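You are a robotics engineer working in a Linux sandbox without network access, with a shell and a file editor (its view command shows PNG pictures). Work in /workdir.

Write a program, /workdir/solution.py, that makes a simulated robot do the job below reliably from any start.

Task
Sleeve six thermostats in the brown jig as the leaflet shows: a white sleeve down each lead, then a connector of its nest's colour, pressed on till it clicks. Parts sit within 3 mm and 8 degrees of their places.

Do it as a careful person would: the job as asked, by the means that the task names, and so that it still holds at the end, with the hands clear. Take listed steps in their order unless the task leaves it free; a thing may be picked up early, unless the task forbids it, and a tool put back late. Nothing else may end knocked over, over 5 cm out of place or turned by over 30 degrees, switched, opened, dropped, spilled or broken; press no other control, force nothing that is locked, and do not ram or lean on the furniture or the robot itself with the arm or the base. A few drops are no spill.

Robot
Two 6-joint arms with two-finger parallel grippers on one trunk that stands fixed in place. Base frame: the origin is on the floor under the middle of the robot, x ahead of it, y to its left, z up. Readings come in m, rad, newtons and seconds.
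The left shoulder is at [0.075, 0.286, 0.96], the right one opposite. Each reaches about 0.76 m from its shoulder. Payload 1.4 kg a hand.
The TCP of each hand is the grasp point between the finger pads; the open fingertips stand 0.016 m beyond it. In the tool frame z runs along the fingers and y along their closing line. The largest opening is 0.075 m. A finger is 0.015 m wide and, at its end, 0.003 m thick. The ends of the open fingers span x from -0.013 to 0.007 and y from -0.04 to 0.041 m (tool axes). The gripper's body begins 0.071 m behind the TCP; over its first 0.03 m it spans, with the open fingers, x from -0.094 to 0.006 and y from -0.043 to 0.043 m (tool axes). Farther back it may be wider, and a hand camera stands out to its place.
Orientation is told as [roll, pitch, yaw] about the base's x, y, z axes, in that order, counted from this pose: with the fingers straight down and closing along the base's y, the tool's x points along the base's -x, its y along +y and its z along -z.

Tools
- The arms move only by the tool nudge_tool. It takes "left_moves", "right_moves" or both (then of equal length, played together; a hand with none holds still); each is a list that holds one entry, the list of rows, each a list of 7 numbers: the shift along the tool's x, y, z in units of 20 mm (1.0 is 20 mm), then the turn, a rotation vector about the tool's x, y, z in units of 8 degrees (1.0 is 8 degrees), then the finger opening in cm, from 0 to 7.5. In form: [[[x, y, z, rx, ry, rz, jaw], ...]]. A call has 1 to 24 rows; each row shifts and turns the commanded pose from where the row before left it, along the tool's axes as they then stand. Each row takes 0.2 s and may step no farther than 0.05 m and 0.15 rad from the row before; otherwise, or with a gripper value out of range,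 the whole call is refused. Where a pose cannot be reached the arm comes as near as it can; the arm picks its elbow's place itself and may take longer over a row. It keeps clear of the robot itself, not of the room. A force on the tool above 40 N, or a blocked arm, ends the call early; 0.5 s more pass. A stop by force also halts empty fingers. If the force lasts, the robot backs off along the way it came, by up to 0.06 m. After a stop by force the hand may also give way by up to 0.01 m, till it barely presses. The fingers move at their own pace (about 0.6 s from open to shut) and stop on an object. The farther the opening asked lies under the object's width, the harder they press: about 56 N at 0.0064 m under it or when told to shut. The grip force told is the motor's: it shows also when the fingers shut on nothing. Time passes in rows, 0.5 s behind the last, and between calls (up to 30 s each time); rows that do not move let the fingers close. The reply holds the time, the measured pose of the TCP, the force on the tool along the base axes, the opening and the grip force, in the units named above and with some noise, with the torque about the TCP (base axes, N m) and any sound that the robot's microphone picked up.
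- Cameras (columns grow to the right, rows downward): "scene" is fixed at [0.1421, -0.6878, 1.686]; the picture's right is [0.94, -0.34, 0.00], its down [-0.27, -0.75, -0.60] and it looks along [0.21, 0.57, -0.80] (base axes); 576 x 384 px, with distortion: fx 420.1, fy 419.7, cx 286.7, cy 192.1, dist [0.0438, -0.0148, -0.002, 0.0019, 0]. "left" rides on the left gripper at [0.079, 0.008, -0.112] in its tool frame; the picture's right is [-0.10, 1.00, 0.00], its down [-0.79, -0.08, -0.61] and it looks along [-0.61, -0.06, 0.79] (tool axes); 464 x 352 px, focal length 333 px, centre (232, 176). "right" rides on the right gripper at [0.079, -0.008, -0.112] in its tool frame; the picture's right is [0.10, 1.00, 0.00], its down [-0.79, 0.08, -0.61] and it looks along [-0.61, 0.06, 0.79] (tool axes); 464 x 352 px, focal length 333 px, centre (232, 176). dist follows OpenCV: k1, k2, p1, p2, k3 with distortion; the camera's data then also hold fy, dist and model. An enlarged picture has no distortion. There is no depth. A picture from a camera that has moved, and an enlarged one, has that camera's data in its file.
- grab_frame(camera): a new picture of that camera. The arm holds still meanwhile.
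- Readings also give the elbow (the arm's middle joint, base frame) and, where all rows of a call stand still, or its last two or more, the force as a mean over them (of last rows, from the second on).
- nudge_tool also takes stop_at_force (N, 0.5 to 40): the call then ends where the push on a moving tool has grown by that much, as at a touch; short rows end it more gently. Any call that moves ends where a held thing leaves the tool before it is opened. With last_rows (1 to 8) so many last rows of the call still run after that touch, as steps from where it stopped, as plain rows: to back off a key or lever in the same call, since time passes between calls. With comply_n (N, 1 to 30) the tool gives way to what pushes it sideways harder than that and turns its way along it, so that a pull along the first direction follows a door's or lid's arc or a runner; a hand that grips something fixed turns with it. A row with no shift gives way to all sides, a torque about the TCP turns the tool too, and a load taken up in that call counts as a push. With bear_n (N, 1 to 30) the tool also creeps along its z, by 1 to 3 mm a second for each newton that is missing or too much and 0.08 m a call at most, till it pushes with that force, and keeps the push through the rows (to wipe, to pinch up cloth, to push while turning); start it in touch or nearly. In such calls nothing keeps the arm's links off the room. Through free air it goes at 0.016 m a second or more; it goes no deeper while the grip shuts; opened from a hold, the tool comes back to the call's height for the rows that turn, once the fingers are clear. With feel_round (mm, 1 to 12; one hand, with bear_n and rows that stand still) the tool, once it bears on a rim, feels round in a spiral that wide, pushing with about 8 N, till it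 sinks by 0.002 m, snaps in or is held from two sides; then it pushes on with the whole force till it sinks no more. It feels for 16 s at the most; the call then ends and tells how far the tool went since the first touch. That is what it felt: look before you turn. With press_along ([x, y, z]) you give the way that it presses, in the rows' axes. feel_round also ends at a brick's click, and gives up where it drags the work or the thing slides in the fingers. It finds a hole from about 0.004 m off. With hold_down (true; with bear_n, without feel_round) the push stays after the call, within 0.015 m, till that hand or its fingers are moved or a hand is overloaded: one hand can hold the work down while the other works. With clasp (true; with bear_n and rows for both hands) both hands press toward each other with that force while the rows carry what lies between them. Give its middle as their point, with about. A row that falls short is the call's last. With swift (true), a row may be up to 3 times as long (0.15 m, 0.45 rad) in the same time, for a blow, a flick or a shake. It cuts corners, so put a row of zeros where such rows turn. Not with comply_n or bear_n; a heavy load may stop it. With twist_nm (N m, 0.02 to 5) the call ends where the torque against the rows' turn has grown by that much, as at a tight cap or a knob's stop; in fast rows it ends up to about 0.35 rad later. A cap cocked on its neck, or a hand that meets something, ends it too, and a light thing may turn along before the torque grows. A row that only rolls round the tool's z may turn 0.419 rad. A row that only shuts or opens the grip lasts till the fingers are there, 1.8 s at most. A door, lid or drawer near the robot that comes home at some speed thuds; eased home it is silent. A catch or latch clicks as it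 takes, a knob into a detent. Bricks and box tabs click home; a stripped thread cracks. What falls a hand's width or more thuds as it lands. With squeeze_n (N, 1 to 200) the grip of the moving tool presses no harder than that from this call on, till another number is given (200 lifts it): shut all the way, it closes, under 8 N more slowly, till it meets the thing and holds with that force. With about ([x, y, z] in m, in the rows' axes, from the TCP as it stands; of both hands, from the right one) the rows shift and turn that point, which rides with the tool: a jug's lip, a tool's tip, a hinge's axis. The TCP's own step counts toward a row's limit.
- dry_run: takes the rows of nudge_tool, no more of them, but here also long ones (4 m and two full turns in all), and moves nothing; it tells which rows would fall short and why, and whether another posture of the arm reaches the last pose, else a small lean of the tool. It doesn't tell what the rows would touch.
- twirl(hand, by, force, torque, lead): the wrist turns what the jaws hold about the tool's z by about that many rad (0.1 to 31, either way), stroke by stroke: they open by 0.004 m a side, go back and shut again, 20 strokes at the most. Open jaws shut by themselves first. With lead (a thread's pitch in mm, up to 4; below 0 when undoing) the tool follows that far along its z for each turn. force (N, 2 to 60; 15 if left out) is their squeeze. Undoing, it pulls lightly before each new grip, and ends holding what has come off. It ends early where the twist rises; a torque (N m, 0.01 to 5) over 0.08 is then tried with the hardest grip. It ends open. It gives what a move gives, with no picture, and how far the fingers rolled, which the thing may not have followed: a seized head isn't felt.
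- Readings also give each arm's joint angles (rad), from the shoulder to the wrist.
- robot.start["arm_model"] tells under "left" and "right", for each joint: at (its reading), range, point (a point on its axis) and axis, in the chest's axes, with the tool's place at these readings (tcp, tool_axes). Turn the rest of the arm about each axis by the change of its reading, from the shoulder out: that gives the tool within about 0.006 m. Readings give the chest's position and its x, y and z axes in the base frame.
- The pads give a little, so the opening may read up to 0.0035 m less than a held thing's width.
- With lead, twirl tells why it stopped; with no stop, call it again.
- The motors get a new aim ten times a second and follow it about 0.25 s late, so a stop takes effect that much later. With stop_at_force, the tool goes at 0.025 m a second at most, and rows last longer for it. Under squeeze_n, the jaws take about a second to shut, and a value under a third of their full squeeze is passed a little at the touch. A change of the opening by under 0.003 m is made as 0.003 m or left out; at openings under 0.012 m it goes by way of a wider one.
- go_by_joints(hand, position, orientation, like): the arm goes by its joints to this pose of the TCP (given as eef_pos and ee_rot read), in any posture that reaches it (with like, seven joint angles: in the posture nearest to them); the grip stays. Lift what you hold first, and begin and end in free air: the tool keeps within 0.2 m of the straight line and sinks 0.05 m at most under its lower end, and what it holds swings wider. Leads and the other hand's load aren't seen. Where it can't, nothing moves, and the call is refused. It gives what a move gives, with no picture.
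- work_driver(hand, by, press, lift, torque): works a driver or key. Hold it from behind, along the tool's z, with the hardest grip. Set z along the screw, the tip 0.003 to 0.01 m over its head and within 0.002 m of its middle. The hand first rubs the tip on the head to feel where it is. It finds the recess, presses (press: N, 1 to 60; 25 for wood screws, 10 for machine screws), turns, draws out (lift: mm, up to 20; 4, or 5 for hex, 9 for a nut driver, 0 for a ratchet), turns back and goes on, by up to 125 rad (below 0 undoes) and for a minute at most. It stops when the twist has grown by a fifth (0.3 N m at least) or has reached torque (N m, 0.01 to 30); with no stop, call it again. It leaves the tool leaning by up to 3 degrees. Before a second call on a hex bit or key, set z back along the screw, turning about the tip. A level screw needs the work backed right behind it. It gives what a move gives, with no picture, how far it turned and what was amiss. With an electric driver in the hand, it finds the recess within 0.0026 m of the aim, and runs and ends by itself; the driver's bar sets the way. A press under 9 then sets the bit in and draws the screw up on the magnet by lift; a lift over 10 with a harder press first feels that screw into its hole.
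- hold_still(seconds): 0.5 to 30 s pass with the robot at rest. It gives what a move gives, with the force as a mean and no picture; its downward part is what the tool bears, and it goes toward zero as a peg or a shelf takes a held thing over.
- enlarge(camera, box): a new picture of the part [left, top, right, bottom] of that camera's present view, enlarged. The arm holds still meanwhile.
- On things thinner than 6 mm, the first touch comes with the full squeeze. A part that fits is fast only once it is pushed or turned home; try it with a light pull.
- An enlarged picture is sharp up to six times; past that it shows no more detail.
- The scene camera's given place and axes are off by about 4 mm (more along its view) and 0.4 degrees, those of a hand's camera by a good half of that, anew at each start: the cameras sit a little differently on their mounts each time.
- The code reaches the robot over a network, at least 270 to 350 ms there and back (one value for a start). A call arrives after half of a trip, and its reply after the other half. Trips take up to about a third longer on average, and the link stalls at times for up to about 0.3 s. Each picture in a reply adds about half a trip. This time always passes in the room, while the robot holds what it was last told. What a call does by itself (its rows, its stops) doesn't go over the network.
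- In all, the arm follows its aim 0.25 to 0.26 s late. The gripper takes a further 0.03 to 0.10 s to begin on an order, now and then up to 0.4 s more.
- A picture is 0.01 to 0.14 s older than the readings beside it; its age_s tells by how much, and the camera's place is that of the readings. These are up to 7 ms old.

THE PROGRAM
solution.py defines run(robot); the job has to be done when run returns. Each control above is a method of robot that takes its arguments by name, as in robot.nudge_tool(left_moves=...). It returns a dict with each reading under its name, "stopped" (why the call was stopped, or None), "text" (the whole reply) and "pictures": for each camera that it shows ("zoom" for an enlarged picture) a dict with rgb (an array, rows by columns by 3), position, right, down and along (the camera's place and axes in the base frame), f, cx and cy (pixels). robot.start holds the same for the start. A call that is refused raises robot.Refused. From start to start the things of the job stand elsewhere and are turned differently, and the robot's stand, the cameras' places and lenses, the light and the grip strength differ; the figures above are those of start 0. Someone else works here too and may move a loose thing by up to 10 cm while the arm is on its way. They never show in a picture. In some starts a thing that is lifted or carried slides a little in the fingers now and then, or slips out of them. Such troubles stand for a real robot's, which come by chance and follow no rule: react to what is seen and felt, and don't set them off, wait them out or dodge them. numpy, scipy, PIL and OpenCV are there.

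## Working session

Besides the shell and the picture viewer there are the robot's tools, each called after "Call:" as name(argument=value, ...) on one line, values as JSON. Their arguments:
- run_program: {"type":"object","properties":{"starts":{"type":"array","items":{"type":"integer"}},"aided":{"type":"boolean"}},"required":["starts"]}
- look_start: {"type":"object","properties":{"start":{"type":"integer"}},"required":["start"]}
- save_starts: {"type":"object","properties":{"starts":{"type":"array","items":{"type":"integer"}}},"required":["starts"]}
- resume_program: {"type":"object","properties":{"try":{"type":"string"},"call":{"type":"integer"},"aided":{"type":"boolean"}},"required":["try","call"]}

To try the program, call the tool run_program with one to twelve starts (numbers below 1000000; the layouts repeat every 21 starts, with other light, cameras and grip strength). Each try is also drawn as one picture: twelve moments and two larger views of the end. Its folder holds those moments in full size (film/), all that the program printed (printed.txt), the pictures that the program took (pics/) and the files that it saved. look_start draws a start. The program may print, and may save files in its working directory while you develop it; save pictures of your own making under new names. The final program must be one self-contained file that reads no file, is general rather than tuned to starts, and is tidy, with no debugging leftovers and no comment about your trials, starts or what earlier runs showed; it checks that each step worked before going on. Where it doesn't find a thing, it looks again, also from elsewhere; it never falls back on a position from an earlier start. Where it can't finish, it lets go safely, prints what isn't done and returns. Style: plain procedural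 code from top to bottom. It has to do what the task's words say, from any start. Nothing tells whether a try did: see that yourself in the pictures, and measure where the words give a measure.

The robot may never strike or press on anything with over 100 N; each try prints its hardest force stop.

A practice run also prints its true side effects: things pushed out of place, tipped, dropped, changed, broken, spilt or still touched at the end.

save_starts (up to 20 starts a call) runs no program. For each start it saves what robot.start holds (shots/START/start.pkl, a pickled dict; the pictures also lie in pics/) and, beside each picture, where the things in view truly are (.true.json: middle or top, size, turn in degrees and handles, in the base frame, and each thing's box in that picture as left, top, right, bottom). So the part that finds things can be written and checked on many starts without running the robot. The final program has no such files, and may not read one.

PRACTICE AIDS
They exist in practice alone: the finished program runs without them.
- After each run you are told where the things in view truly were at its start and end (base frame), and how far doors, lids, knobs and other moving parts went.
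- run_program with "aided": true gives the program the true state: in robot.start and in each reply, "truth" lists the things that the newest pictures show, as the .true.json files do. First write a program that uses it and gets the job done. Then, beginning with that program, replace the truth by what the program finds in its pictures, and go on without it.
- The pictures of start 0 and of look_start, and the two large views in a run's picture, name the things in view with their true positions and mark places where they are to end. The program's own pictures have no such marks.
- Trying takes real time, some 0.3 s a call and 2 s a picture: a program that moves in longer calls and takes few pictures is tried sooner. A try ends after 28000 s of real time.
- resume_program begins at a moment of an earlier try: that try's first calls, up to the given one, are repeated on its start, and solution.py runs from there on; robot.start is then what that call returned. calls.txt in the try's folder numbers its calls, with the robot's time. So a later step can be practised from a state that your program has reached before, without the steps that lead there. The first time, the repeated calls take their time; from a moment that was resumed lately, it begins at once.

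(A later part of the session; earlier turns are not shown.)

```bash
cd /workdir && cat src/62_survey.py
```

```text
# ---------------------------------------------------------------- finding the parts

# The job lies within this part of the jig's frame; to the left of NEIGHBOUR another job's things begin.
WORK_AREA = np.array([(-0.35, -0.53), (0.39, 0.5)])
NEIGHBOUR = 0.43
LYING = turn([0, 90 * DEG, 0])


def loose(*kinds):
    return [part for part in world["parts"] if part["kind"] in kinds and not part.get("held") and "nest" not in part]


def forget(part):
    world["parts"] = [other for other in world["parts"] if other is not part]


def in_work_area(point):
    inside = local(world["jig"], point)[..., :2]
    return np.all((inside > WORK_AREA[0]) & (inside < WORK_AREA[1]), -1)


def behind_something(eye, point):
    """Whether the line of sight to a point passes through the leaflet or the robot's stand."""
    line = point + np.linspace(0.01, 1, 150)[:, None] * (eye - point)
    return any(box_gap(line, *box).min() < 3 * MM for box in world["screens"])


def resting_place(view, pixel, height):
    """Where a thing is that shows at this pixel and is so high over what it lies on."""
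    for level in (HOLDER_TOP, JIG_TOP):
        point = on_level(view, pixel, level + height)
        if support_under(point) == level:
            return point
    return on_level(view, pixel, TABLE + height)


def resting_parts(view, pixel, colour):
    """All the ways in which a part of this colour may rest so that its middle shows at the pixel."""
    yaws = yawed(np.arange(0, 360, 15) * DEG)
    ways = [("connector", CONNECTOR_RADIUS, axes) for axes in yaws[:12] @ LYING] + [("connector", 10 * MM, np.eye(3))]
    if colour == "yellow":
        ways += [("thermostat", 7 * MM, axes) for axes in yaws[:12]]
    return [dict(kind=kind, colour=colour, frame=(resting_place(view, pixel, height) - axes @ MIDDLES[kind], axes))
            for kind, height, axes in ways]


def lead_shows(view, part):
    low, high = (placed(part["frame"], height * UP) for height in (14 * MM, 80 * MM))
    return find_rod(view, low, high, LEAD_RADIUS, 3 * MM, 3 * MM)[2]


def explain(view, pixel, colour, extent):
    """The parts that make up a patch of colour of about this extent, roughly."""
    guesses = resting_parts(view, pixel, colour)
    patch = cut_patch(view, guesses[0], extent + 8 * MM, 1500)
    if patch is None or patch["level"] < 0.2:
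        return []
    weights, found = patch["weights"].copy(), []
    stamps = [paint(patch, guess["kind"], guess["frame"]).astype(np.float32) for guess in guesses]
    anchor = np.clip(project(patch, middle_of(guesses[0])).round(), 0, np.array(weights.shape[::-1]) - 1).astype(int)
    while len(found) < 3 and np.sum(patch["image"] * weights > 0.5) > (90 if found else 30) * (patch["scale"] * MM) ** 2:
        evidence, options = ((2 * patch["image"] - 1) * weights).astype(np.float32), {}
        for guess, stamp in zip(guesses, stamps):
            gain = cv2.filter2D(evidence, -1, stamp, anchor=tuple(anchor.tolist()), borderType=cv2.BORDER_CONSTANT)
            if gain.max() > options.get(guess["kind"], dict(gain=-np.inf))["gain"]:
                shift = np.array(np.unravel_index(gain.argmax(), gain.shape)[::-1]) - anchor
                height = middle_of(guess)[2] - support_under(middle_of(guess))
                middle = resting_place(patch, project(patch, middle_of(guess)) + shift, height)
                frame = (guess["frame"][0] + middle - middle_of(guess), guess["frame"][1])
                options[guess["kind"]] = dict(guess, frame=frame, gain=gain.max(), match=gain.max() / stamp.sum())
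        part = options["connector"]
        if colour == "yellow":
            # Brass is a much duller yellow than the connectors' plastic; a thermostat is also larger and has a lead.
            tone = np.percentile(patch["strength"][patch["image"] * weights > 0.25], 90)
            size = np.clip(options["thermostat"]["gain"] / max(part["gain"], 1), 0.5, 1.5)
            lead = lead_shows(view, options["thermostat"])
            if tone - 0.5 * size - 0.15 * (lead > 0.75) < 0.26:
                part = dict(options["thermostat"], lead=lead)
        if part["match"] < 0.3:
            break
        found.append(part)
        cover = paint(patch, part["kind"], part["frame"])
        weights *= cv2.dilate(cover, np.ones((3, 3), np.uint8), iterations=int(1.5 * MM * patch["scale"]) + 1) < 0.3
    return [part for part in found if local(world["jig"], middle_of(part))[1] < NEIGHBOUR or part.get("lead", 0) > 0.6]


def parts_in(view, colours=COLOURS):
    """The loose thermostats and connectors that a picture shows."""
    found = []
    for colour in colours:
        free = view["free"].copy()
        for part in world["parts"]:
            if "nest" in part and part.get("colour") == colour:
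                blank_out(free, view, middle_of(part) + block((-18, 18), (-18, 18), (-12, 12)))
        mask = view[colour] * off_dots(dict(view, free=free), colour) > 0.5
        labels, count = ndimage.label(ndimage.binary_dilation(mask, iterations=2))
        for label in range(1, count + 1):
            pixels = np.argwhere((labels == label) & mask)[:, ::-1]
            point = resting_place(view, pixels.mean(0), 6 * MM)
            scale = pixels_per_metre(view, point)
            if (len(pixels) < 10 or not 40 < len(pixels) / (scale * MM) ** 2 < 900 or not in_work_area(point)
                    or not in_picture(view, pixels).all() or behind_something(view["pose"][0], point)):
                continue
            alone = dict(view, free=free * ((labels == label) | (labels == 0)))
            found += explain(alone, pixels.mean(0), colour, norm(pixels - pixels.mean(0)).max() / scale)
    return found


def in_plain_view(view, part):
    corners = project(view, middle_of(part) + block((-22, 22), (-22, 22), (0,)))
    blockers = np.vstack([balls_of(arm, tool_pose(arm), arm["opening"]) for arm in arms.values() if arm is not view["arm"]])
    return (in_picture(view, corners).all() and sample(view["free"], corners).min() > 0.5
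            and not hidden(view["pose"][0], middle_of(part), [part], blockers + [0, 0, 0, 0.02]).any())


def update_parts(view):
    """Bring what is known of the loose parts in line with a picture."""
    found = parts_in(view)
    known = loose("thermostat", "connector")
    pairs = [(norm(flat(middle_of(old) - middle_of(new))), i, j) for i, old in enumerate(known) for j, new in enumerate(found)
             if old["colour"] == new["colour"]]
    olds, news = set(range(len(known))), set(range(len(found)))
    for distance, i, j in sorted(pairs):
        if i in olds and j in news and distance < 20 * MM:
            olds.remove(i)
            news.remove(j)
            old, detail = known[i], pixels_per_metre(view, middle_of(known[i]))
            if detail > old["detail"] or (distance > 8 * MM and view["arm"] and in_plain_view(view, old)):
                old.update(found[j], detail=detail, examined=None)
    for i in olds:
        if in_plain_view(view, known[i]):
            log("gone", known[i]["kind"], known[i]["colour"], middle_of(known[i]) * 1000) #dbg
            forget(known[i])
    world["parts"] += [dict(found[j], detail=pixels_per_metre(view, middle_of(found[j]))) for j in news]


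def survey():
    """Look over the whole bench with the scene camera, piece by piece."""
    for arm in arms.values():
        park(arm)
    whole = camera_of(None)
    places = placed(world["jig"], grid(*(np.arange(low, high, 0.03) for low, high in WORK_AREA.T), TABLE - JIG_TOP)).reshape(-1, 3)
    pixels = project(whole, places)
    open_ = in_picture(whole, pixels, 8) & [not behind_something(whole["pose"][0], place) for place in places]
    covers = np.all(abs(pixels[:, None] - pixels) < np.array(whole["rgb"].shape[1::-1]) / 6 - 12, -1)
    while (covers & open_).sum(1).max() > 3:
        best = (covers & open_).sum(1).argmax()
        update_parts(look(None, places[best], 3))
        open_ &= ~covers[best]


def best_eye(target, spare=(), unlike=(), elevation=70 * DEG):
    """The arm that gets a view of a place best."""
    return min(arms.values(), key=lambda arm: (view_for(arm, target, spare, unlike, elevation=elevation) or [99])[0]
               + 4 * norm(target - arm["base"]))


def go_and_look(arm, target, spare=(), unlike=(), margin=0.015, elevation=70 * DEG):
    """Bring a hand's camera over a place and take in what it shows. Returns the picture."""
    arm["jaw"] = max(arm["jaw"], 0.03)
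    choice = view_for(arm, target, spare, unlike, margin, elevation)
    if choice is None:
        raise Trouble("the %s hand cannot look there" % arm["side"])
    travel(arm, *choice[1])
    view = look(arm)
    locate_camera(view, 2 * DEG if len(arm["sightings"]) > 1 else 4 * DEG if arm["sightings"] else 7 * DEG)
    if arm["sightings"]:
        update_parts(view)
    return view


def reversed_frame(part):
    foot, axes = part["frame"]
    if part["kind"] == "thermostat":
        return foot, axes @ yawed(np.pi)
    return 2 * middle_of(part) - foot, axes @ turn([0, np.pi, 0])


def pin_shows(view, frame):
    """How much the place of a connector's pin stands out from what lies beside it (0 to 1)."""
    line = placed(frame, np.linspace(22, 24.5, 6)[:, None] * MM * UP)
    side = across_view(view, line[0], frame[1][:, 2])
    left, middle, right = (np.log(sample(view["rgb"], project(view, line[:, None] + np.array(offsets)[:, None] * MM * side)) + 15)
                           for offsets in ((-4, -3.5, -3), (-1, 0, 1), (3, 3.5, 4)))
    return ramp(np.minimum(norm(middle - left), norm(middle - right)).mean(), 0.1, 0.7)


def fit_either_way(views, part, ways, reach=3 * MM):
    """Fit a part both ways round. Returns the better frame, how well it fits, and by how much it is better."""
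    fits = [fit_part(views, part, ways, reach)]
    fits.append(fit_part(views, dict(part, frame=reversed_frame(dict(part, frame=fits[0][0]))), ways, 2 * MM))
    scores = [quality + (part["kind"] == "connector") * 0.15 * np.mean([pin_shows(view, frame) for view in views])
              for frame, quality in fits]
    log("  either", [view["n"] for view in views], part["kind"], np.array([f[1] for f in fits]), np.array(scores)) #dbg
    return *fits[int(scores[1] > scores[0])], abs(scores[1] - scores[0])


def close_up(arm, part, unlike):
    """An enlarged picture of a loose part from above, and the part as it roughly shows there."""
    go_and_look(arm, middle_of(part), [part], unlike)
    if not any(part is other for other in world["parts"]):
        raise Trouble("a %s is no longer where it was" % part["kind"])
    view = look_closely(arm, middle_of(part), 0.1)
    found = [other for other in parts_in(view, [part["colour"]]) if norm(middle_of(other) - middle_of(part)) < 25 * MM]
    if not found:
        part["unseen"] = part.get("unseen", 0) + 1
        if part["unseen"] > 1:
            forget(part)
        raise Trouble("a %s does not show where it should" % part["kind"])
    return view, min(found, key=lambda other: norm(middle_of(other) - middle_of(part)))


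def near_a_step(point):
    return any(box_gap(point, frame, low, np.add(high, 0.1 * UP)) < 15 * MM for frame, low, high in world["supports"])


def examine(arm, part):
    """Find exactly how a loose thermostat or connector lies."""
    view, rough = close_up(arm, part, part.get("sights", [])[-2:] if part.get("fails") else [])
    views, ways = [view], ON_LEVEL
    sights = [unit(middle_of(rough) - view["pose"][0])]
    if rough["kind"] == "connector" and not stands(rough) and near_a_step(middle_of(rough)):
        second, other = close_up(arm, part, sights)
        sights.append(unit(middle_of(other) - second["pose"][0]))
        squares = [np.eye(3) - np.outer(sight, sight) for sight in sights]
        middle = np.linalg.solve(sum(squares), squares[0] @ view["pose"][0] + squares[1] @ second["pose"][0])
        if support_under(middle) == JIG_TOP and middle[2] > TABLE + 9 * MM:
            views = [view, second]
            ways = freedom(5 * MM * np.eye(3), 0.2 * rough["frame"][1].T[:2])
        else:
            level = HOLDER_TOP if middle[2] > TABLE + 15 * MM else TABLE
            middle = on_level(view, project(view, middle_of(rough)), level + CONNECTOR_RADIUS)
        rough["frame"] = (rough["frame"][0] + middle - middle_of(rough), rough["frame"][1])
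    frame, quality, _ = fit_either_way([unhidden(one, part) for one in views], rough, ways)
    part.update(kind=rough["kind"], frame=frame, detail=pixels_per_metre(view, frame[0]), sights=sights, unseen=0,
                examined=arm["side"])
    log("examined", part["kind"], part["colour"], middle_of(part) * 1000, heading(frame[1][:, 0 if stands(part) else 2]) / DEG, frame[1][2, 2], quality) #dbg
    if quality < 0.55:
        raise Trouble("a %s could not be made out" % part["kind"])


def examine_holder(arm, sleeve):
    """Find the holder anew as this hand's camera has it, and with it the sleeves that stand in it."""
    holder = world["holder"]
    go_and_look(arm, holder[0], loose("sleeve"), sleeve.get("sights", []) if sleeve.get("fails") else [])
    view = look_closely(arm, holder[0], 0.24)
    sleeve["sights"] = [unit(holder[0] - view["pose"][0])]
    x, share = fit_level(view, HOLDER_EDGES, np.r_[holder[0][:2], heading(holder[1][:, 0])], HOLDER_TOP, (16, 8, 4, 2, 2))
    log("holder", view["n"], (x[:2] - holder[0][:2]) / MM, share) #dbg
    if share > 0.4:
        holder = level_frame(x, HOLDER_TOP)
    for part in loose("sleeve"):
        if "hole" in part:
            part["frame"] = (placed(holder, part["hole"] - HOLE_DEPTH * UP), holder[1])
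    sleeve["examined"] = arm["side"]
```

```bash
cd /workdir && cat src/65_plan.py
```

```text
# ---------------------------------------------------------------- choosing poses

CAMERA_PLACE = np.array([0.079, 0, -0.112])
WATCHING_JAW = 0.05
# How much wider than a part the fingers may open for it, with the cost of that, by whether the part stands.
SLACKS = {True: ((20 * MM, 0), (14 * MM, 1)), False: ((11 * MM, 0), (5 * MM, 0.7))}


def combinations(*choices):
    return [values.ravel() for values in np.meshgrid(*choices, indexing="ij")]


def pitch_of(axes):
    return np.arctan2(-axes[..., 2, 0], -axes[..., 2, 2])


def strain(arm, p, axes):
    """What it costs to work near the joints' stops; infinite out of reach."""
    room = joint_room(arm, p, axes)
    return np.where(room > 0.06, 3 * np.maximum(0.35 - room, 0), np.inf)


def hidden(eyes, spots, spare, blockers=np.zeros((0, 4))):
    """For each camera place (rows) and spot (columns), whether parts, boxes or the balls of an arm come between them."""
    spots = np.reshape(spots, (-1, 1, 3))
    ways = np.reshape(eyes, (-1, 1, 1, 3)) - spots
    offsets = blockers[:, :3] - spots
    nearest = np.clip(dot(offsets, ways) / dot(ways, ways), 0, 1)[..., None] * ways
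    return ((room_gap(spots + np.linspace(0, 1, 50)[4:, None] ** 2 * ways, spare).min(-1) < 1.5 * MM)
            | ((norm(offsets - nearest) - blockers[:, 3]).min(-1, initial=1) < 0.5 * MM))


def balls_of(arm, pose, opening):
    middles, radii = arm_balls(arm, pose[0][None], pose[1][None])
    fingers = finger_balls(opening)
    return np.vstack([np.c_[middles[0], radii], np.c_[placed(pose, fingers[:, :3]), fingers[:, 3]]])


def viewpoints(arm, target, elevations, distances, sideways=(0,)):
    """Tool poses that have the target in the free half of the camera's picture, with the ways they look."""
    yaw, elevation, distance, aside = combinations(np.arange(0, 360, 15) * DEG, np.array(elevations) * DEG, distances, sideways)
    axes = tool_axes(yaw, 66 * DEG - elevation)
    sight = dot(axes @ arm["mount"][1], unit(np.array([0, -0.25, 1]) + np.outer(aside, (1, 0, 0)))[:, None])
    p = target - distance[:, None] * sight - axes @ arm["mount"][0]
    first = posture(arm, *tool_pose(arm))[0]
    cost = strain(arm, p, axes) + 0.25 * norm(posture(arm, p, axes)[0] - first) + abs(aside)
    return p, axes, sight, distance, cost


def likeness(sights, others):
    """How nearly each line of sight repeats one of some others: 0 from 35 degrees apart on, 1 if it is the same."""
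    return sum(ramp(sights @ other, np.cos(35 * DEG), 1) for other in others)


def view_for(arm, target, spare=(), unlike=(), margin=0.015, elevation=70 * DEG):
    """A pose above all things from which the camera sees a place well, with its cost; None if there is none."""
    p, axes, sight, distance, cost = viewpoints(arm, target, (30, 40, 50, 60, 70), (0.24, 0.28, 0.33, 0.39, 0.46, 0.55), (0, 0.3, -0.3))
    cost = cost + 6 * distance + 4 * abs(np.sin(elevation) + sight[:, 2]) + 3.6 * likeness(sight, unlike)
    cost[lowest_point(arm, p, axes) < CRUISE - 0.025 + margin] = np.inf
    some = np.argsort(cost)[:min(200, np.isfinite(cost).sum())]
    if len(some):
        some = some[np.minimum(*clearance(arm, p[some], axes[some], 0.075, alone=True)) > margin]
    if not len(some):
        return None
    spots = target + np.array([(0, 0, 0), (9, 9, 0), (9, -9, 0), (-9, 9, 0), (-9, -9, 0)]) * MM
    eyes = target - distance[some, None] * sight[some]
    total = cost[some] + 0.6 * hidden(eyes, spots, spare).sum(1) + 0.6 * in_line(eyes, target, spare)
    best = some[total.argmin()]
    return total.min(), (p[best], axes[best])


def watch_poses(arm, part, nest, pose, unlike=()):
    """Poses, each with its cost, from which the other hand sees this one fit a part from this pose on; the best first."""
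    kind = part["kind"]
    watcher, target = other_arm(arm), work_spots(kind, nest).mean(0)
    drop, elevation, elevations = dict(thermostat=(0.015, 42, (30, 40, 50, 60)), sleeve=(0.09, 28, (5, 12, 20, 30, 40, 50)),
                                       connector=(0.05, 14, (5, 12, 20, 30, 40)))[kind]
    p, axes, sight, distance, cost = viewpoints(watcher, target, elevations, (0.2, 0.25, 0.3, 0.36, 0.43, 0.51, 0.6), (0, 0.35, -0.35))
    cost = cost + 3 * distance + 4 * abs(sight[:, 2] + np.sin(elevation * DEG)) + 3 * likeness(sight, unlike)
    some = np.flatnonzero(np.isfinite(cost))
    cost[some] += watching_cost(target - distance[some, None] * sight[some], arm, part, nest, pose, balls_of(arm, pose, WIDTHS[kind]))
    order = np.argsort(cost)[:np.isfinite(cost).sum()]
    for first in range(0, len(order), 100):
        some = order[first:first + 100]
        gaps = [arms_gap(watcher, p[some], axes[some], WATCHING_JAW, arm, (pose[0] + rise * UP, pose[1])) - 0.012
                for rise in (-drop, 0, 0.06)]
        gaps += clearance(watcher, p[some], axes[some], WATCHING_JAW, alone=True)
        for i in some[np.min(gaps, 0) > 0.015]:
            yield cost[i], (p[i], axes[i])


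def in_line(eyes, tip, spare):
    """For each camera place, whether another upright part stands so nearly in line with a lead that it could be taken for it."""
    offsets = np.array([flat(part["frame"][0] - tip) for part in world["parts"]
                        if stands(part) and not part.get("held") and not any(part is other for other in spare)]).reshape(-1, 3)
    return (abs(unit(np.cross(UP, tip - np.reshape(eyes, (-1, 3)))) @ offsets[norm(offsets) < 0.12].T) < 10 * MM).any(1)


def work_spots(kind, nest):
    """What a camera has to see while a part is fitted."""
    if kind == "thermostat":
        return placed(nest_frame(nest), block((-10, 10), (-5, 5), (20,)))
    return lead_tip(nest) + np.outer((10, -5, -25), MM * UP)


def watching_cost(eyes, arm, part, nest, pose, blockers):
    """How ill cameras at these places tell what the holding hand's own camera cannot; infinite if they do not see the work."""
    spots, spare = work_spots(part["kind"], nest), [part] + in_nest(nest)
    eyes = np.reshape(eyes, (-1, 3))
    own = camera_pose(arm, pose)[0]
    apart = abs(np.cross(unit(flat(spots[0] - eyes)), unit(flat(spots[0] - own)))[:, 2])
    blind = hidden(eyes, spots, spare, blockers).any(1) | (apart < 0.45)
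    if part["kind"] != "thermostat":
        blind |= in_line(eyes, spots[0], spare)
    return np.where(blind, np.inf, 5 * (1 - apart))


def stands(part):
    return part["frame"][1][2, 2] > 0.7


def support_under(point):
    """Height of what a thing at this place lies on."""
    for frame, low, high in world["supports"]:
        if np.all(local(frame, point)[:2] > low[:2]) and np.all(local(frame, point)[:2] < high[:2]):
            return frame[0][2]
    return TABLE


def tip_depth(axes, opening):
    """How far the lowest corner of the fingertips is under the TCP."""
    ends = axes[..., 2, :] @ (np.array([(-6, 0, 16), (7, 0, 16)]) * MM).T
    return abs(axes[..., 2, 1]) * (opening / 2 + 3 * MM) - ends.min(-1)


def grasps(part, exact):
    """Tool poses in which the fingers lie round a part, what speaks against each, and how wide the part is for them.

    exact asks for those in which the part can be fitted; the others only do to move it about.
    """
    foot, axis, kind = part["frame"][0], part["frame"][1][:, 2], part["kind"]
    if stands(part):
        heights = dict(thermostat=(32, 45, 60, 75, 86), sleeve=(38, 46, 54), connector=(17,))[kind]
        height, yaw, pitch = combinations(np.array(heights) * MM, np.arange(0, 360, 10) * DEG, np.arange(-20, 86, 7.5) * DEG)
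        axes = turn(np.cross(UP, axis)) @ tool_axes(yaw, pitch)
        p, width = foot + height[:, None] * axis, np.full(len(height), WIDTHS[kind])
        cost = 25 * (height - height.min()) + 1.5 * abs(pitch - 22 * DEG)
    else:
        any_how, across = kind == "connector" and not exact, unit(np.cross(UP, axis))
        places = dict(thermostat=(35, 55, 72), sleeve=(40, 52), connector=(15.5, 12) + (6, 19) * any_how)[kind]
        # Fingers that come down off centre roll a connector away from a wall.
        place, way, pitch, lean, aside = combinations(np.array(places) * MM, (0, np.pi), np.arange(-45, 61, 7.5) * DEG,
                                                      np.array([0, 12, -12, 24, -24]) * DEG,
                                                      np.array((0,) + (2, -2, 4.5, -4.5) * any_how) * MM)
        cost = 100 * abs(place - place[0]) * (kind == "connector") + abs(pitch + 15 * DEG) + 3 * abs(lean) + 700 * abs(aside)
        spot, width = foot + np.outer(place, axis) + np.outer(aside, across), np.full(len(cost), WIDTHS[kind])
        axes = turn(lean[:, None] * unit(flat(axis))) @ tool_axes(heading(axis) + way, pitch)
        if any_how:
            aside, way, pitch = combinations(np.arange(-4, 5, 2) * MM, (np.pi / 2, -np.pi / 2), np.arange(-30, 41, 10) * DEG)
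            spot = np.vstack([spot, foot + CONNECTOR_LENGTH / 2 * axis + np.outer(aside, across)])
            axes = np.vstack([axes, tool_axes(heading(axis) + way, pitch)])
            cost, width = np.r_[cost, 2.5 + 200 * abs(aside) + abs(pitch)], np.r_[width, np.full(len(aside), CONNECTOR_LENGTH)]
        p = spot - 13 * MM * axes[..., 2]
        floor = support_under(middle_of(part)) + 0.5 * MM + tip_depth(axes, width + 5 * MM)
        higher = np.maximum(floor - p[:, 2], -2 * MM / abs(axes[:, 2, 2]))
        # Leaning fingers rise along themselves, so that the part stays midway between them.
        upward = unit(UP - axes[:, 2, 1:2] * axes[:, :, 1])
        p = p + upward * (higher / upward[:, 2])[:, None]
        cost = cost + 400 * np.maximum(higher - 1.5 * MM, 0)
    cost = cost + sum(1.5 * ramp(np.sum(axes * tried, (1, 2)), 2.7, 3) for tried in part.get("tried", []))
    if exact:
        eye = p + axes @ CAMERA_PLACE - foot
        elevation = np.arcsin(unit(eye) @ axis)
        beside_fingers = np.arccos(dot(unit(-eye), axes[..., 2]))
        if kind == "thermostat":
            cost[(beside_fingers < 15 * DEG) | (elevation < 24 * DEG) & stands(part)] = np.inf
        else:
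            cost[elevation > 58 * DEG] = np.inf
    return p, axes, cost, width


def crowding(arm, p, axes, opening, spare, lifts):
    """What it costs to have the hand near things in this pose and above it; infinite if it is too near."""
    lifts = np.array(lifts) * MM
    near, far = clearance(arm, p + lifts[:, None] * UP, np.array([axes] * len(lifts)), opening, spare, alone=True)
    if near.min() < 1.2 * MM or far.min() < 4 * MM:
        return np.inf
    return 0.25 * max(5 - near[1:].min() / MM, 0) + 0.12 * max(15 - far.min() / MM, 0)


def goal_strain(arm, grips, goals, rise):
    """What it costs to bring a part down to each goal (columns) with each grip (rows)."""
    p, axes = tool_for(goals, (grips[0][:, None], grips[1][:, None]))
    return goals[2] + strain(arm, p, axes) + strain(arm, p + rise * UP, axes)


def free_grasps(arm, part, p, axes, cost, width):
    """The numbers of the cheapest grasps that have room for the hand, a few hundred at most."""
    order, free = np.argsort(cost)[:np.isfinite(cost).sum()], []
    for first in range(0, len(order), 200):
        for size in np.unique(width) if len(free) < 150 else []:
            some = order[first:first + 200][width[order[first:first + 200]] == size]
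            if len(some):
                near, far = clearance(arm, p[some] + 2 * MM * UP, axes[some], size + SLACKS[stands(part)][-1][0], [part], True)
                free += list(some[(near > 1.2 * MM) & (far > 4 * MM)])
    return np.array(free, int)


def choose_move(part, goals, rise, exact=True, sides=SIDES, judge=None):
    """The best way to bring a part to one of the goals (origins, axes, costs), coming down to it by rise.

    judge(arm, pose, number) may add a cost for coming in to a goal in a pose. Returns the arm, the pose and the opening
    with which it takes the part, how it then has it, and the goal; or None.
    """
    held, options = part.get("held"), []
    if held:
        grips, width = (part["grip"][0][None], part["grip"][1][None]), [arms[held]["width"]]
    else:
        p, axes, cost, width = grasps(part, exact)
        grips = grip_of((p, axes), part)
    for side in [held] if held else sides:
        start, some = np.zeros(1), np.zeros(1, int)
        if not held:
            start = cost + strain(arms[side], p, axes) + strain(arms[side], p + 0.025 * UP, axes)
            if len(goals[2]) < 10:
                start[np.isinf(goal_strain(arms[side], grips, goals, rise).min(1))] = np.inf
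            some = free_grasps(arms[side], part, p, axes, start, width)
        if len(some):
            total = start[some, None] + goal_strain(arms[side], (grips[0][some], grips[1][some]), goals, rise)
            options += [(total[i, j], side, some[i], j) for i, j in np.argwhere(np.isfinite(total))]
    best, takes, misses, checks = (np.inf, None), {}, {}, 0
    for total, side, i, j in sorted(options):
        if total >= best[0] or checks > (250 if best[0] < total + 3 else 1200):
            break
        if misses.get((side, i), 0) > (400 if held else 15):
            continue
        arm, grip = dict(arms[side], load=None), (grips[0][i], grips[1][i])
        if (side, i) not in takes:
            checks += 1
            takes[side, i] = (0, 0) if held else min(
                (crowding(arm, p[i], axes[i], width[i] + slack, [part], (2, 6, 25, 55, 90)) + extra, width[i] + slack)
                for slack, extra in SLACKS[stands(part)])
        total += takes[side, i][0]
        if total < best[0]:
            checks += 1
            there = tool_for((goals[0][j], goals[1][j]), grip)
            total += crowding(arm, *there, max(width[i] + 0.009, 0.016), [part], (2, 6, 30, 60, 90))
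            over = (there[0] + (rise - 2 * MM) * UP, there[1])
            total += judge(arms[side], over, j) if judge and total < best[0] else 0
            misses[side, i] = misses.get((side, i), 0) + 1
            if total < best[0]:
                best = (total, dict(arm=arms[side], grip=grip, opening=takes[side, i][1], width=width[i], cost=total, goal=j,
                                    frame=(goals[0][j], goals[1][j]), over=over, pose=None if held else (p[i], axes[i])))
    return best[1]


def nest_frame(nest):
    """Where a thermostat is to sit: its screw toward the end of the jig that the leaflet shows it facing."""
    return placed(world["jig"], (0, NEST_Y[nest], NEST_FLOOR - JIG_TOP)), world["jig"][1] @ yawed(-90 * DEG)


def lead_tip(nest):
    return nest_frame(nest)[0] + LEAD_TOP * UP


def fitted_frame(kind, nest):
    foot, axes = nest_frame(nest)
    return foot + dict(thermostat=0, sleeve=SLEEVE_FOOT, connector=LEAD_TOP - CONNECTOR_DEPTH)[kind] * UP, axes


def fitting_goals(part, nests, costs=None):
    """The frames in which a part may be let go at these nests, as choose_move takes them; how high it has to come in over
    them; and the nest of each."""
    kind = part["kind"]
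    nest, yaw = combinations(nests, [0] if kind == "thermostat" else np.arange(0, 360, 7.5) * DEG)
    feet = np.array([fitted_frame(kind, i)[0] for i in nest])
    if kind == "sleeve":
        feet[:, 2] += 3 * MM if "hole" in part else 50 * MM
    rise = 15 * MM + (0 if kind == "thermostat" else lead_tip(0)[2] - feet[0, 2])
    return (feet, nest_frame(0)[1] @ yawed(yaw), np.zeros(len(nest)) if costs is None else costs[nest]), rise, nest


def plan_fitting(part, nests, costs, failures=(), sides=SIDES):
    """The best way to bring a part to one of these nests so that it can be fitted and watched; None if there is none.

    failures holds the moves that did not work before.
    """
    goals, rise, nest_of = fitting_goals(part, nests, costs)
    judged = []

    def like(arm, pose, nest, move, angle):
        return move["arm"] is arm and move["nest"] == nest and norm(turn_of(pose[1] @ move["over"][1].T)) < angle

    def judge(arm, pose, number):
        nest = nest_of[number]
        known = [move["cost"] for move in judged if like(arm, pose, nest, move, 16 * DEG)]
        if not known:
            known = [next(watch_poses(arm, part, nest, pose), [10])[0] if len(judged) < 40 else 10]
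            judged.append(dict(arm=arm, nest=nest, over=pose, cost=known[0]))
        return max(known[0] - 3, 0) + sum((move["nest"] == nest) + like(arm, pose, nest, move, 25 * DEG) for move in failures)

    move = choose_move(part, goals, rise, True, sides, judge)
    return move and dict(move, nest=nest_of[move["goal"]])


def when_jig_is_full(function, *arguments):
    """What a function gives if all thermostats stand in the jig with their sleeves and connectors."""
    parts = world["parts"]
    world["parts"] = loose("connector") + [dict(kind=kind, frame=fitted_frame(kind, nest), nest=nest)
                                           for nest in range(6) for kind in ("thermostat", "sleeve")]
    try:
        return function(*arguments)
    finally:
        world["parts"] = parts


def onward_cost(part, frames, nests):
    """For level frames on the bench, about what it would cost to fit the part from there."""
    example = dict(part, frame=(frames[0][0], frames[1][0]), tried=[])
    p, axes, cost, _ = grasps(example, True)
    some = np.flatnonzero(cost < (np.inf if stands(example) else 1.2))[::11 if stands(example) else 1]
    grips, cost = grip_of((p[some], axes[some]), example), cost[some]
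    p, axes = tool_for(frames, (grips[0][:, None], grips[1][:, None]))
    goals, rise, _ = fitting_goals(part, nests)
    best, each = np.full(len(frames[0]), 12.0), np.arange(len(frames[0]))
    for arm in arms.values():
        total = (cost + goal_strain(arm, grips, goals, rise).min(1))[:, None] + strain(arm, p, axes)
        i = total.argmin(0)
        far = clearance(dict(arm, load=None), p[i, each], axes[i, each], 0.02, [part], True)[1]
        best = np.minimum(best, total[i, each] + 6 * ramp(-far, -0.03, 0))
    return best


def bench_goals(part, nests):
    """Free places to which a part may be moved, with what it would cost to fit it from there. A sleeve goes back into its hole."""
    kind = part["kind"]
    if "hole" in part:
        yaws = yawed(np.arange(0, 360, 15) * DEG)
        return np.array([part["origin"][0] + 3 * MM * UP] * len(yaws)), yaws, np.zeros(len(yaws))
    xs = np.r_[np.arange(-0.22, -0.06, 0.035), 0.07, 0.105]
    spots = placed(world["jig"], grid(xs, np.arange(-0.16, 0.3, 0.045), TABLE - JIG_TOP)).reshape(-1, 3)
    others = np.array([middle_of(other) for other in world["parts"] if other is not part and not other.get("held")] + [UP])
    room = np.minimum(norm(flat(spots[:, None] - others)).min(1) - 15 * MM,
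                      np.min([box_gap(spots + height * UP, *box) for box in world["boxes"] for height in (0.01, 0.06)], 0))
    needed = 50 * MM if kind == "sleeve" else 30 * MM
    spots, room = spots[room > needed], room[room > needed]
    if not len(spots):
        raise Trouble("there is no free place on the bench")
    i, yaw = combinations(np.arange(len(spots)), np.arange(0, 360, 30) * DEG)
    axes = yawed(yaw) if kind == "thermostat" else yawed(yaw) @ LYING
    feet = spots[i] if kind == "thermostat" else spots[i] + (CONNECTOR_RADIUS + 3 * MM) * UP - axes @ MIDDLES[kind]
    if kind == "thermostat":
        onward = onward_cost(part, (feet, axes), nests)
    else:
        onward = when_jig_is_full(onward_cost, part, (feet, axes), nests)
    return feet, axes, 1.5 * onward + 30 * np.maximum(0.06 - room[i], 0) + norm(spots[i] - middle_of(part))
```

```bash
cd /workdir && cat src/70_handle.py
```

```text
# ---------------------------------------------------------------- handling

RODS = dict(thermostat=[((0, 0, 9), (0, 0, 93), 2.5), ((-11, 4.5, 4.5), (11, 4.5, 4.5), 4.5), ((-11, -4.5, 4.5), (11, -4.5, 4.5), 4.5)],
            sleeve=[((0, 0, 2), (0, 0, 64), 2.5)],
            connector=[((0, 0, 3.5), (0, 0, 16), 4.5), ((0, 0, 16), (0, 0, 24), 2.2)])


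def rods_of(part):
    return [(*placed(part["frame"], np.array([a, b]) * MM), radius * MM) for a, b, radius in RODS[part["kind"]]]


def grip_of(tool, part):
    """A part's frame as the tool has it. A round part is taken to have its x on the side to which the fingers point."""
    inverse = np.swapaxes(tool[1], -1, -2)
    axes = inverse @ part["frame"][1]
    if part["kind"] != "thermostat":
        y = unit(np.cross(axes[..., 2], (1e-3, 0, 1)))
        axes = np.stack([np.cross(y, axes[..., 2]), y, axes[..., 2]], -1)
    return dot((part["frame"][0] - tool[0])[..., None, :], inverse), axes


def tool_for(frame, grip):
    axes = frame[1] @ np.swapaxes(grip[1], -1, -2)
    return frame[0] - dot(axes, grip[0][..., None, :]), axes


def carried(tool, grip):
    return placed(tool, grip[0]), tool[1] @ grip[1]


def note_grip(arm, part, tool):
    part["held"], part["grip"] = arm["side"], grip_of(tool, part)
    arm["load"] = np.array([(*point, radius) for a, b, radius in rods_of(dict(part, frame=part["grip"]))
                            for point in np.linspace(a, b, int(norm(b - a) / (4 * MM)) + 2)])


def settle(arm, p, axes, within=0.5 * MM, about=None, tries=6):
    """Bring the hand exactly to a nearby pose, against the friction of the joints."""
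    about = p if about is None else about
    for _ in range(tries):
        here = tool_pose(arm)
        spin = turn_of(axes @ here[1].T)
        point = placed(here, local((p, axes), about))
        if norm(about - point) < within and norm(spin) < 0.7 * DEG:
            return True
        gain = 0.9 if norm(about - point) > 3 * MM else 0.6
        if step(arm, gain * (about - point), gain * spin * (norm(spin) > 0.5 * DEG), point, rest=1)["stopped"]:
            raise Trouble("the %s hand met something" % arm["side"])
    return False


def lower(arm, point, goal, drop, pace=1.5 * MM):
    """Lower the hand by drop, keeping a point of it over the goal. Tells whether it came to bear on something.

    A soft posture shows that by lagging behind its command, a stiff one by the force.
    """
    first, lag, forces = placed(tool_pose(arm), point)[2], np.inf, [max(arm["force"][2], 2)]
    for _ in range(int(drop / pace) + 8):
        here = placed(tool_pose(arm), point)
        if first - here[2] > drop - 0.4 * MM:
            return False
        down = min(pace, max(drop - first + here[2], 1 * MM))
        if step(arm, 0.5 * flat(goal - here) - down * UP, rest=1)["stopped"]:
            return True
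        behind = arm["reading"][0][2] - arm["aim"][0][2]
        log("   lower", (placed(tool_pose(arm), point) - goal) / MM, behind / MM, arm["force"]) #dbg
        if behind > max(lag, 0.5 * MM) + 3 * MM or arm["force"][2] > max(np.median(forces), 2) + 7:
            return True
        lag = min(lag, behind)
        forces.append(arm["force"][2])
    return True


def ease_off(arm):
    """Take most of the push out of a hand that bears on something."""
    step(arm, arm["reading"][0] - arm["aim"][0], rest=1)


def wiggle(arm, about, radius, twist):
    """Stir the commanded pose round in a spiral that opens and closes again."""
    p, axes = arm["aim"]
    lever = tool_pose(arm)[0] - about
    poses = []
    for i in range(1, 23):
        size = min(i / 8, 1, (22 - i) / 6)
        spin = yawed(size * twist * np.sin(i * 0.6))
        poses.append((p + size * radius * yawed(i * 0.95)[:, 0] + spin @ lever - lever, spin @ axes))
    return play(arm, poses, 1)


def in_own_view(arm, point):
    return in_picture(camera_of(arm), project(camera_of(arm), point), 25)


def line_up(arm, part, grip, above):
    """Look at a part from just before the grasp and bring the fingers exactly round it."""
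    kind, along = part["kind"], 0 if stands(part) else 2
    for _ in range(3):
        before, quality = part["frame"], 0
        if (kind == "connector" or kind == "thermostat" and stands(part)) and in_own_view(arm, middle_of(part)):
            view = look_closely(arm, middle_of(part), 0.075)
            frame, quality, margin = fit_either_way([unhidden(view, part)], part, across_sight(view, part), 5 * MM)
            if frame[1][:, along] @ before[1][:, along] < 0 and margin < 0.03 or frame[1][2, 2] < -0.7:
                frame = reversed_frame(dict(part, frame=frame))
        if quality < 0.55 and kind != "connector":
            spot, axis = placed(before, local(before, tool_for(before, grip)[0])[2] * UP), before[1][:, 2]
            view = look_closely(arm, spot, 0.07)
            radius = SLEEVE_RADIUS if kind == "sleeve" else LEAD_RADIUS
            _, aside, quality = find_rod(view, spot - 20 * MM * axis, spot, radius, 7 * MM, 2 * MM)
            frame = (before[0] + aside * across_view(view, spot, axis), before[1])
        log("  line up", world.get("shots"), (frame[0] - before[0]) / MM if quality else "", quality) #dbg
        if quality < 0.5:
            raise Trouble("the %s is not between the fingers" % kind)
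        part["frame"] = frame
        if frame[1][:, along] @ before[1][:, along] < np.cos(20 * DEG):
            raise Trouble("the %s lies otherwise than was thought" % kind)
        p, axes = tool_for(frame, grip)
        off = norm(flat(p - tool_pose(arm)[0]))
        settle(arm, p + above * UP, axes, 0.8 * MM, tries=3)
        if off < 3.5 * MM:
            return


def grasp(part, move):
    """Close a hand on a part as planned."""
    arm, grip, (p, axes) = move["arm"], move["grip"], move["pose"]
    part.update(frame=carried((p, axes), grip), tried=part.get("tried", []) + [axes], examined=None)
    arm["jaw"] = move["opening"]
    to_floor = p[2] - support_under(middle_of(part)) - tip_depth(axes, move["opening"])
    travel(arm, p + (0 if stands(part) else 14 * MM) * UP, axes)
    line_up(arm, part, grip, 0 if stands(part) else 5 * MM)
    if not stands(part):
        p, axes = tool_for(part["frame"], grip)
        if lower(arm, np.zeros(3), p, tool_pose(arm)[0][2] - p[2] + (5 * MM if to_floor < 2 * MM else 0)):
            # What the fingertips have touched tells how far along the line of sight the part truly is.
            sight = unit(middle_of(part) - camera_of(arm)["pose"][0])
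            higher = tool_pose(arm)[0][2] + 0.5 * MM - p[2] + to_floor
            shift = flat(sight) * higher * sight[2] / (0.25 + sight[2] ** 2) + higher * UP
            log("  touch", shift / MM) #dbg
            if higher > 6 * MM:
                raise Trouble("the fingers came down on top of the %s" % part["kind"])
            part["frame"] = (part["frame"][0] + shift, part["frame"][1])
            ease_off(arm)
            settle(arm, p + shift + 0.3 * MM * UP, axes, 1 * MM, tries=2)
    set_jaw(arm, 0)
    log("shut", part["kind"], arm["opening"] / MM) #dbg
    if not move["width"] - PAD_GIVE < arm["opening"] < move["width"] + 1.5 * MM:
        set_jaw(arm, move["opening"])
        raise Trouble("the fingers did not close on the %s" % part["kind"])
    tool = tool_pose(arm)
    between = placed(part["frame"], local(part["frame"], tool[0])[2] * UP if move["width"] < CONNECTOR_LENGTH else 13 * MM * UP)
    part["frame"] = (part["frame"][0] - local(tool, between)[1] * tool[1][:, 1], part["frame"][1])
    arm["width"], part["origin"] = move["width"], part["frame"]
    note_grip(arm, part, tool)


def lift(arm, part):
    """Lift a grasped part a little, and see that it has come along and how it sits in the fingers."""
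    step(arm, 0.025 * UP, pace=0.004, rest=1)
    lifted = dict(part, frame=carried(tool_pose(arm), part["grip"]))
    if part["kind"] != "sleeve" and in_own_view(arm, middle_of(lifted)):
        view = unhidden(look_closely(arm, middle_of(lifted), 0.09), part)
        frame, quality = fit_part([view], lifted, across_sight(view, lifted))
        log("  held", view["n"], (frame[0] - lifted["frame"][0]) / MM, quality) #dbg
        if quality > 0.6:
            part["frame"] = frame
            note_grip(arm, part, tool_pose(arm))
        elif part["kind"] == "thermostat" and fit_part([view], part, across_sight(view, part), 5 * MM)[1] > 0.65:
            step(arm, -0.022 * UP, pace=0.004, rest=1)
            let_go(arm, part, part["frame"])
            raise Trouble("the thermostat did not come along")


def let_go(arm, part, frame):
    """Open the fingers as wide as the things round them allow, and rise."""
    part.update(held=None, frame=frame, examined=None, detail=0)
    arm["load"] = None
    p, axes = tool_pose(arm)
    rising = (p + np.outer((3, 15, 35, 60), MM * UP), np.array([axes] * 4))
    set_jaw(arm, max(arm["width"] + np.array([8, 14, 22, 32]) * MM,
                     key=lambda opening: np.minimum(clearance(arm, *rising, opening)[0], 0.012).min() - 0.02 * opening))
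    up = way_up(arm, tool_pose(arm), CRUISE)
    if up and way_is_free(arm, up, True):
        follow(arm, up[1:], 10 * MM)


def set_down(arm, part, frame):
    """Put a held part on the bench, or a sleeve into its hole, in this frame."""
    p, axes = tool_for(frame, part["grip"])
    over = 5 * MM + HOLE_DEPTH * ("hole" in part)
    travel(arm, p + (over + 5 * MM) * UP, axes)
    settle(arm, p + over * UP, axes, 1.2 * MM, tries=3)
    for _ in range(3):
        bears = lower(arm, part["grip"][0], frame[0], over + 9 * MM, 2 * MM)
        if "hole" not in part or placed(tool_pose(arm), part["grip"][0])[2] < HOLDER_TOP - 6 * MM:
            break
        wiggle(arm, frame[0], 4 * MM, 0)
    if bears:
        ease_off(arm)
    let_go(arm, part, frame)
```

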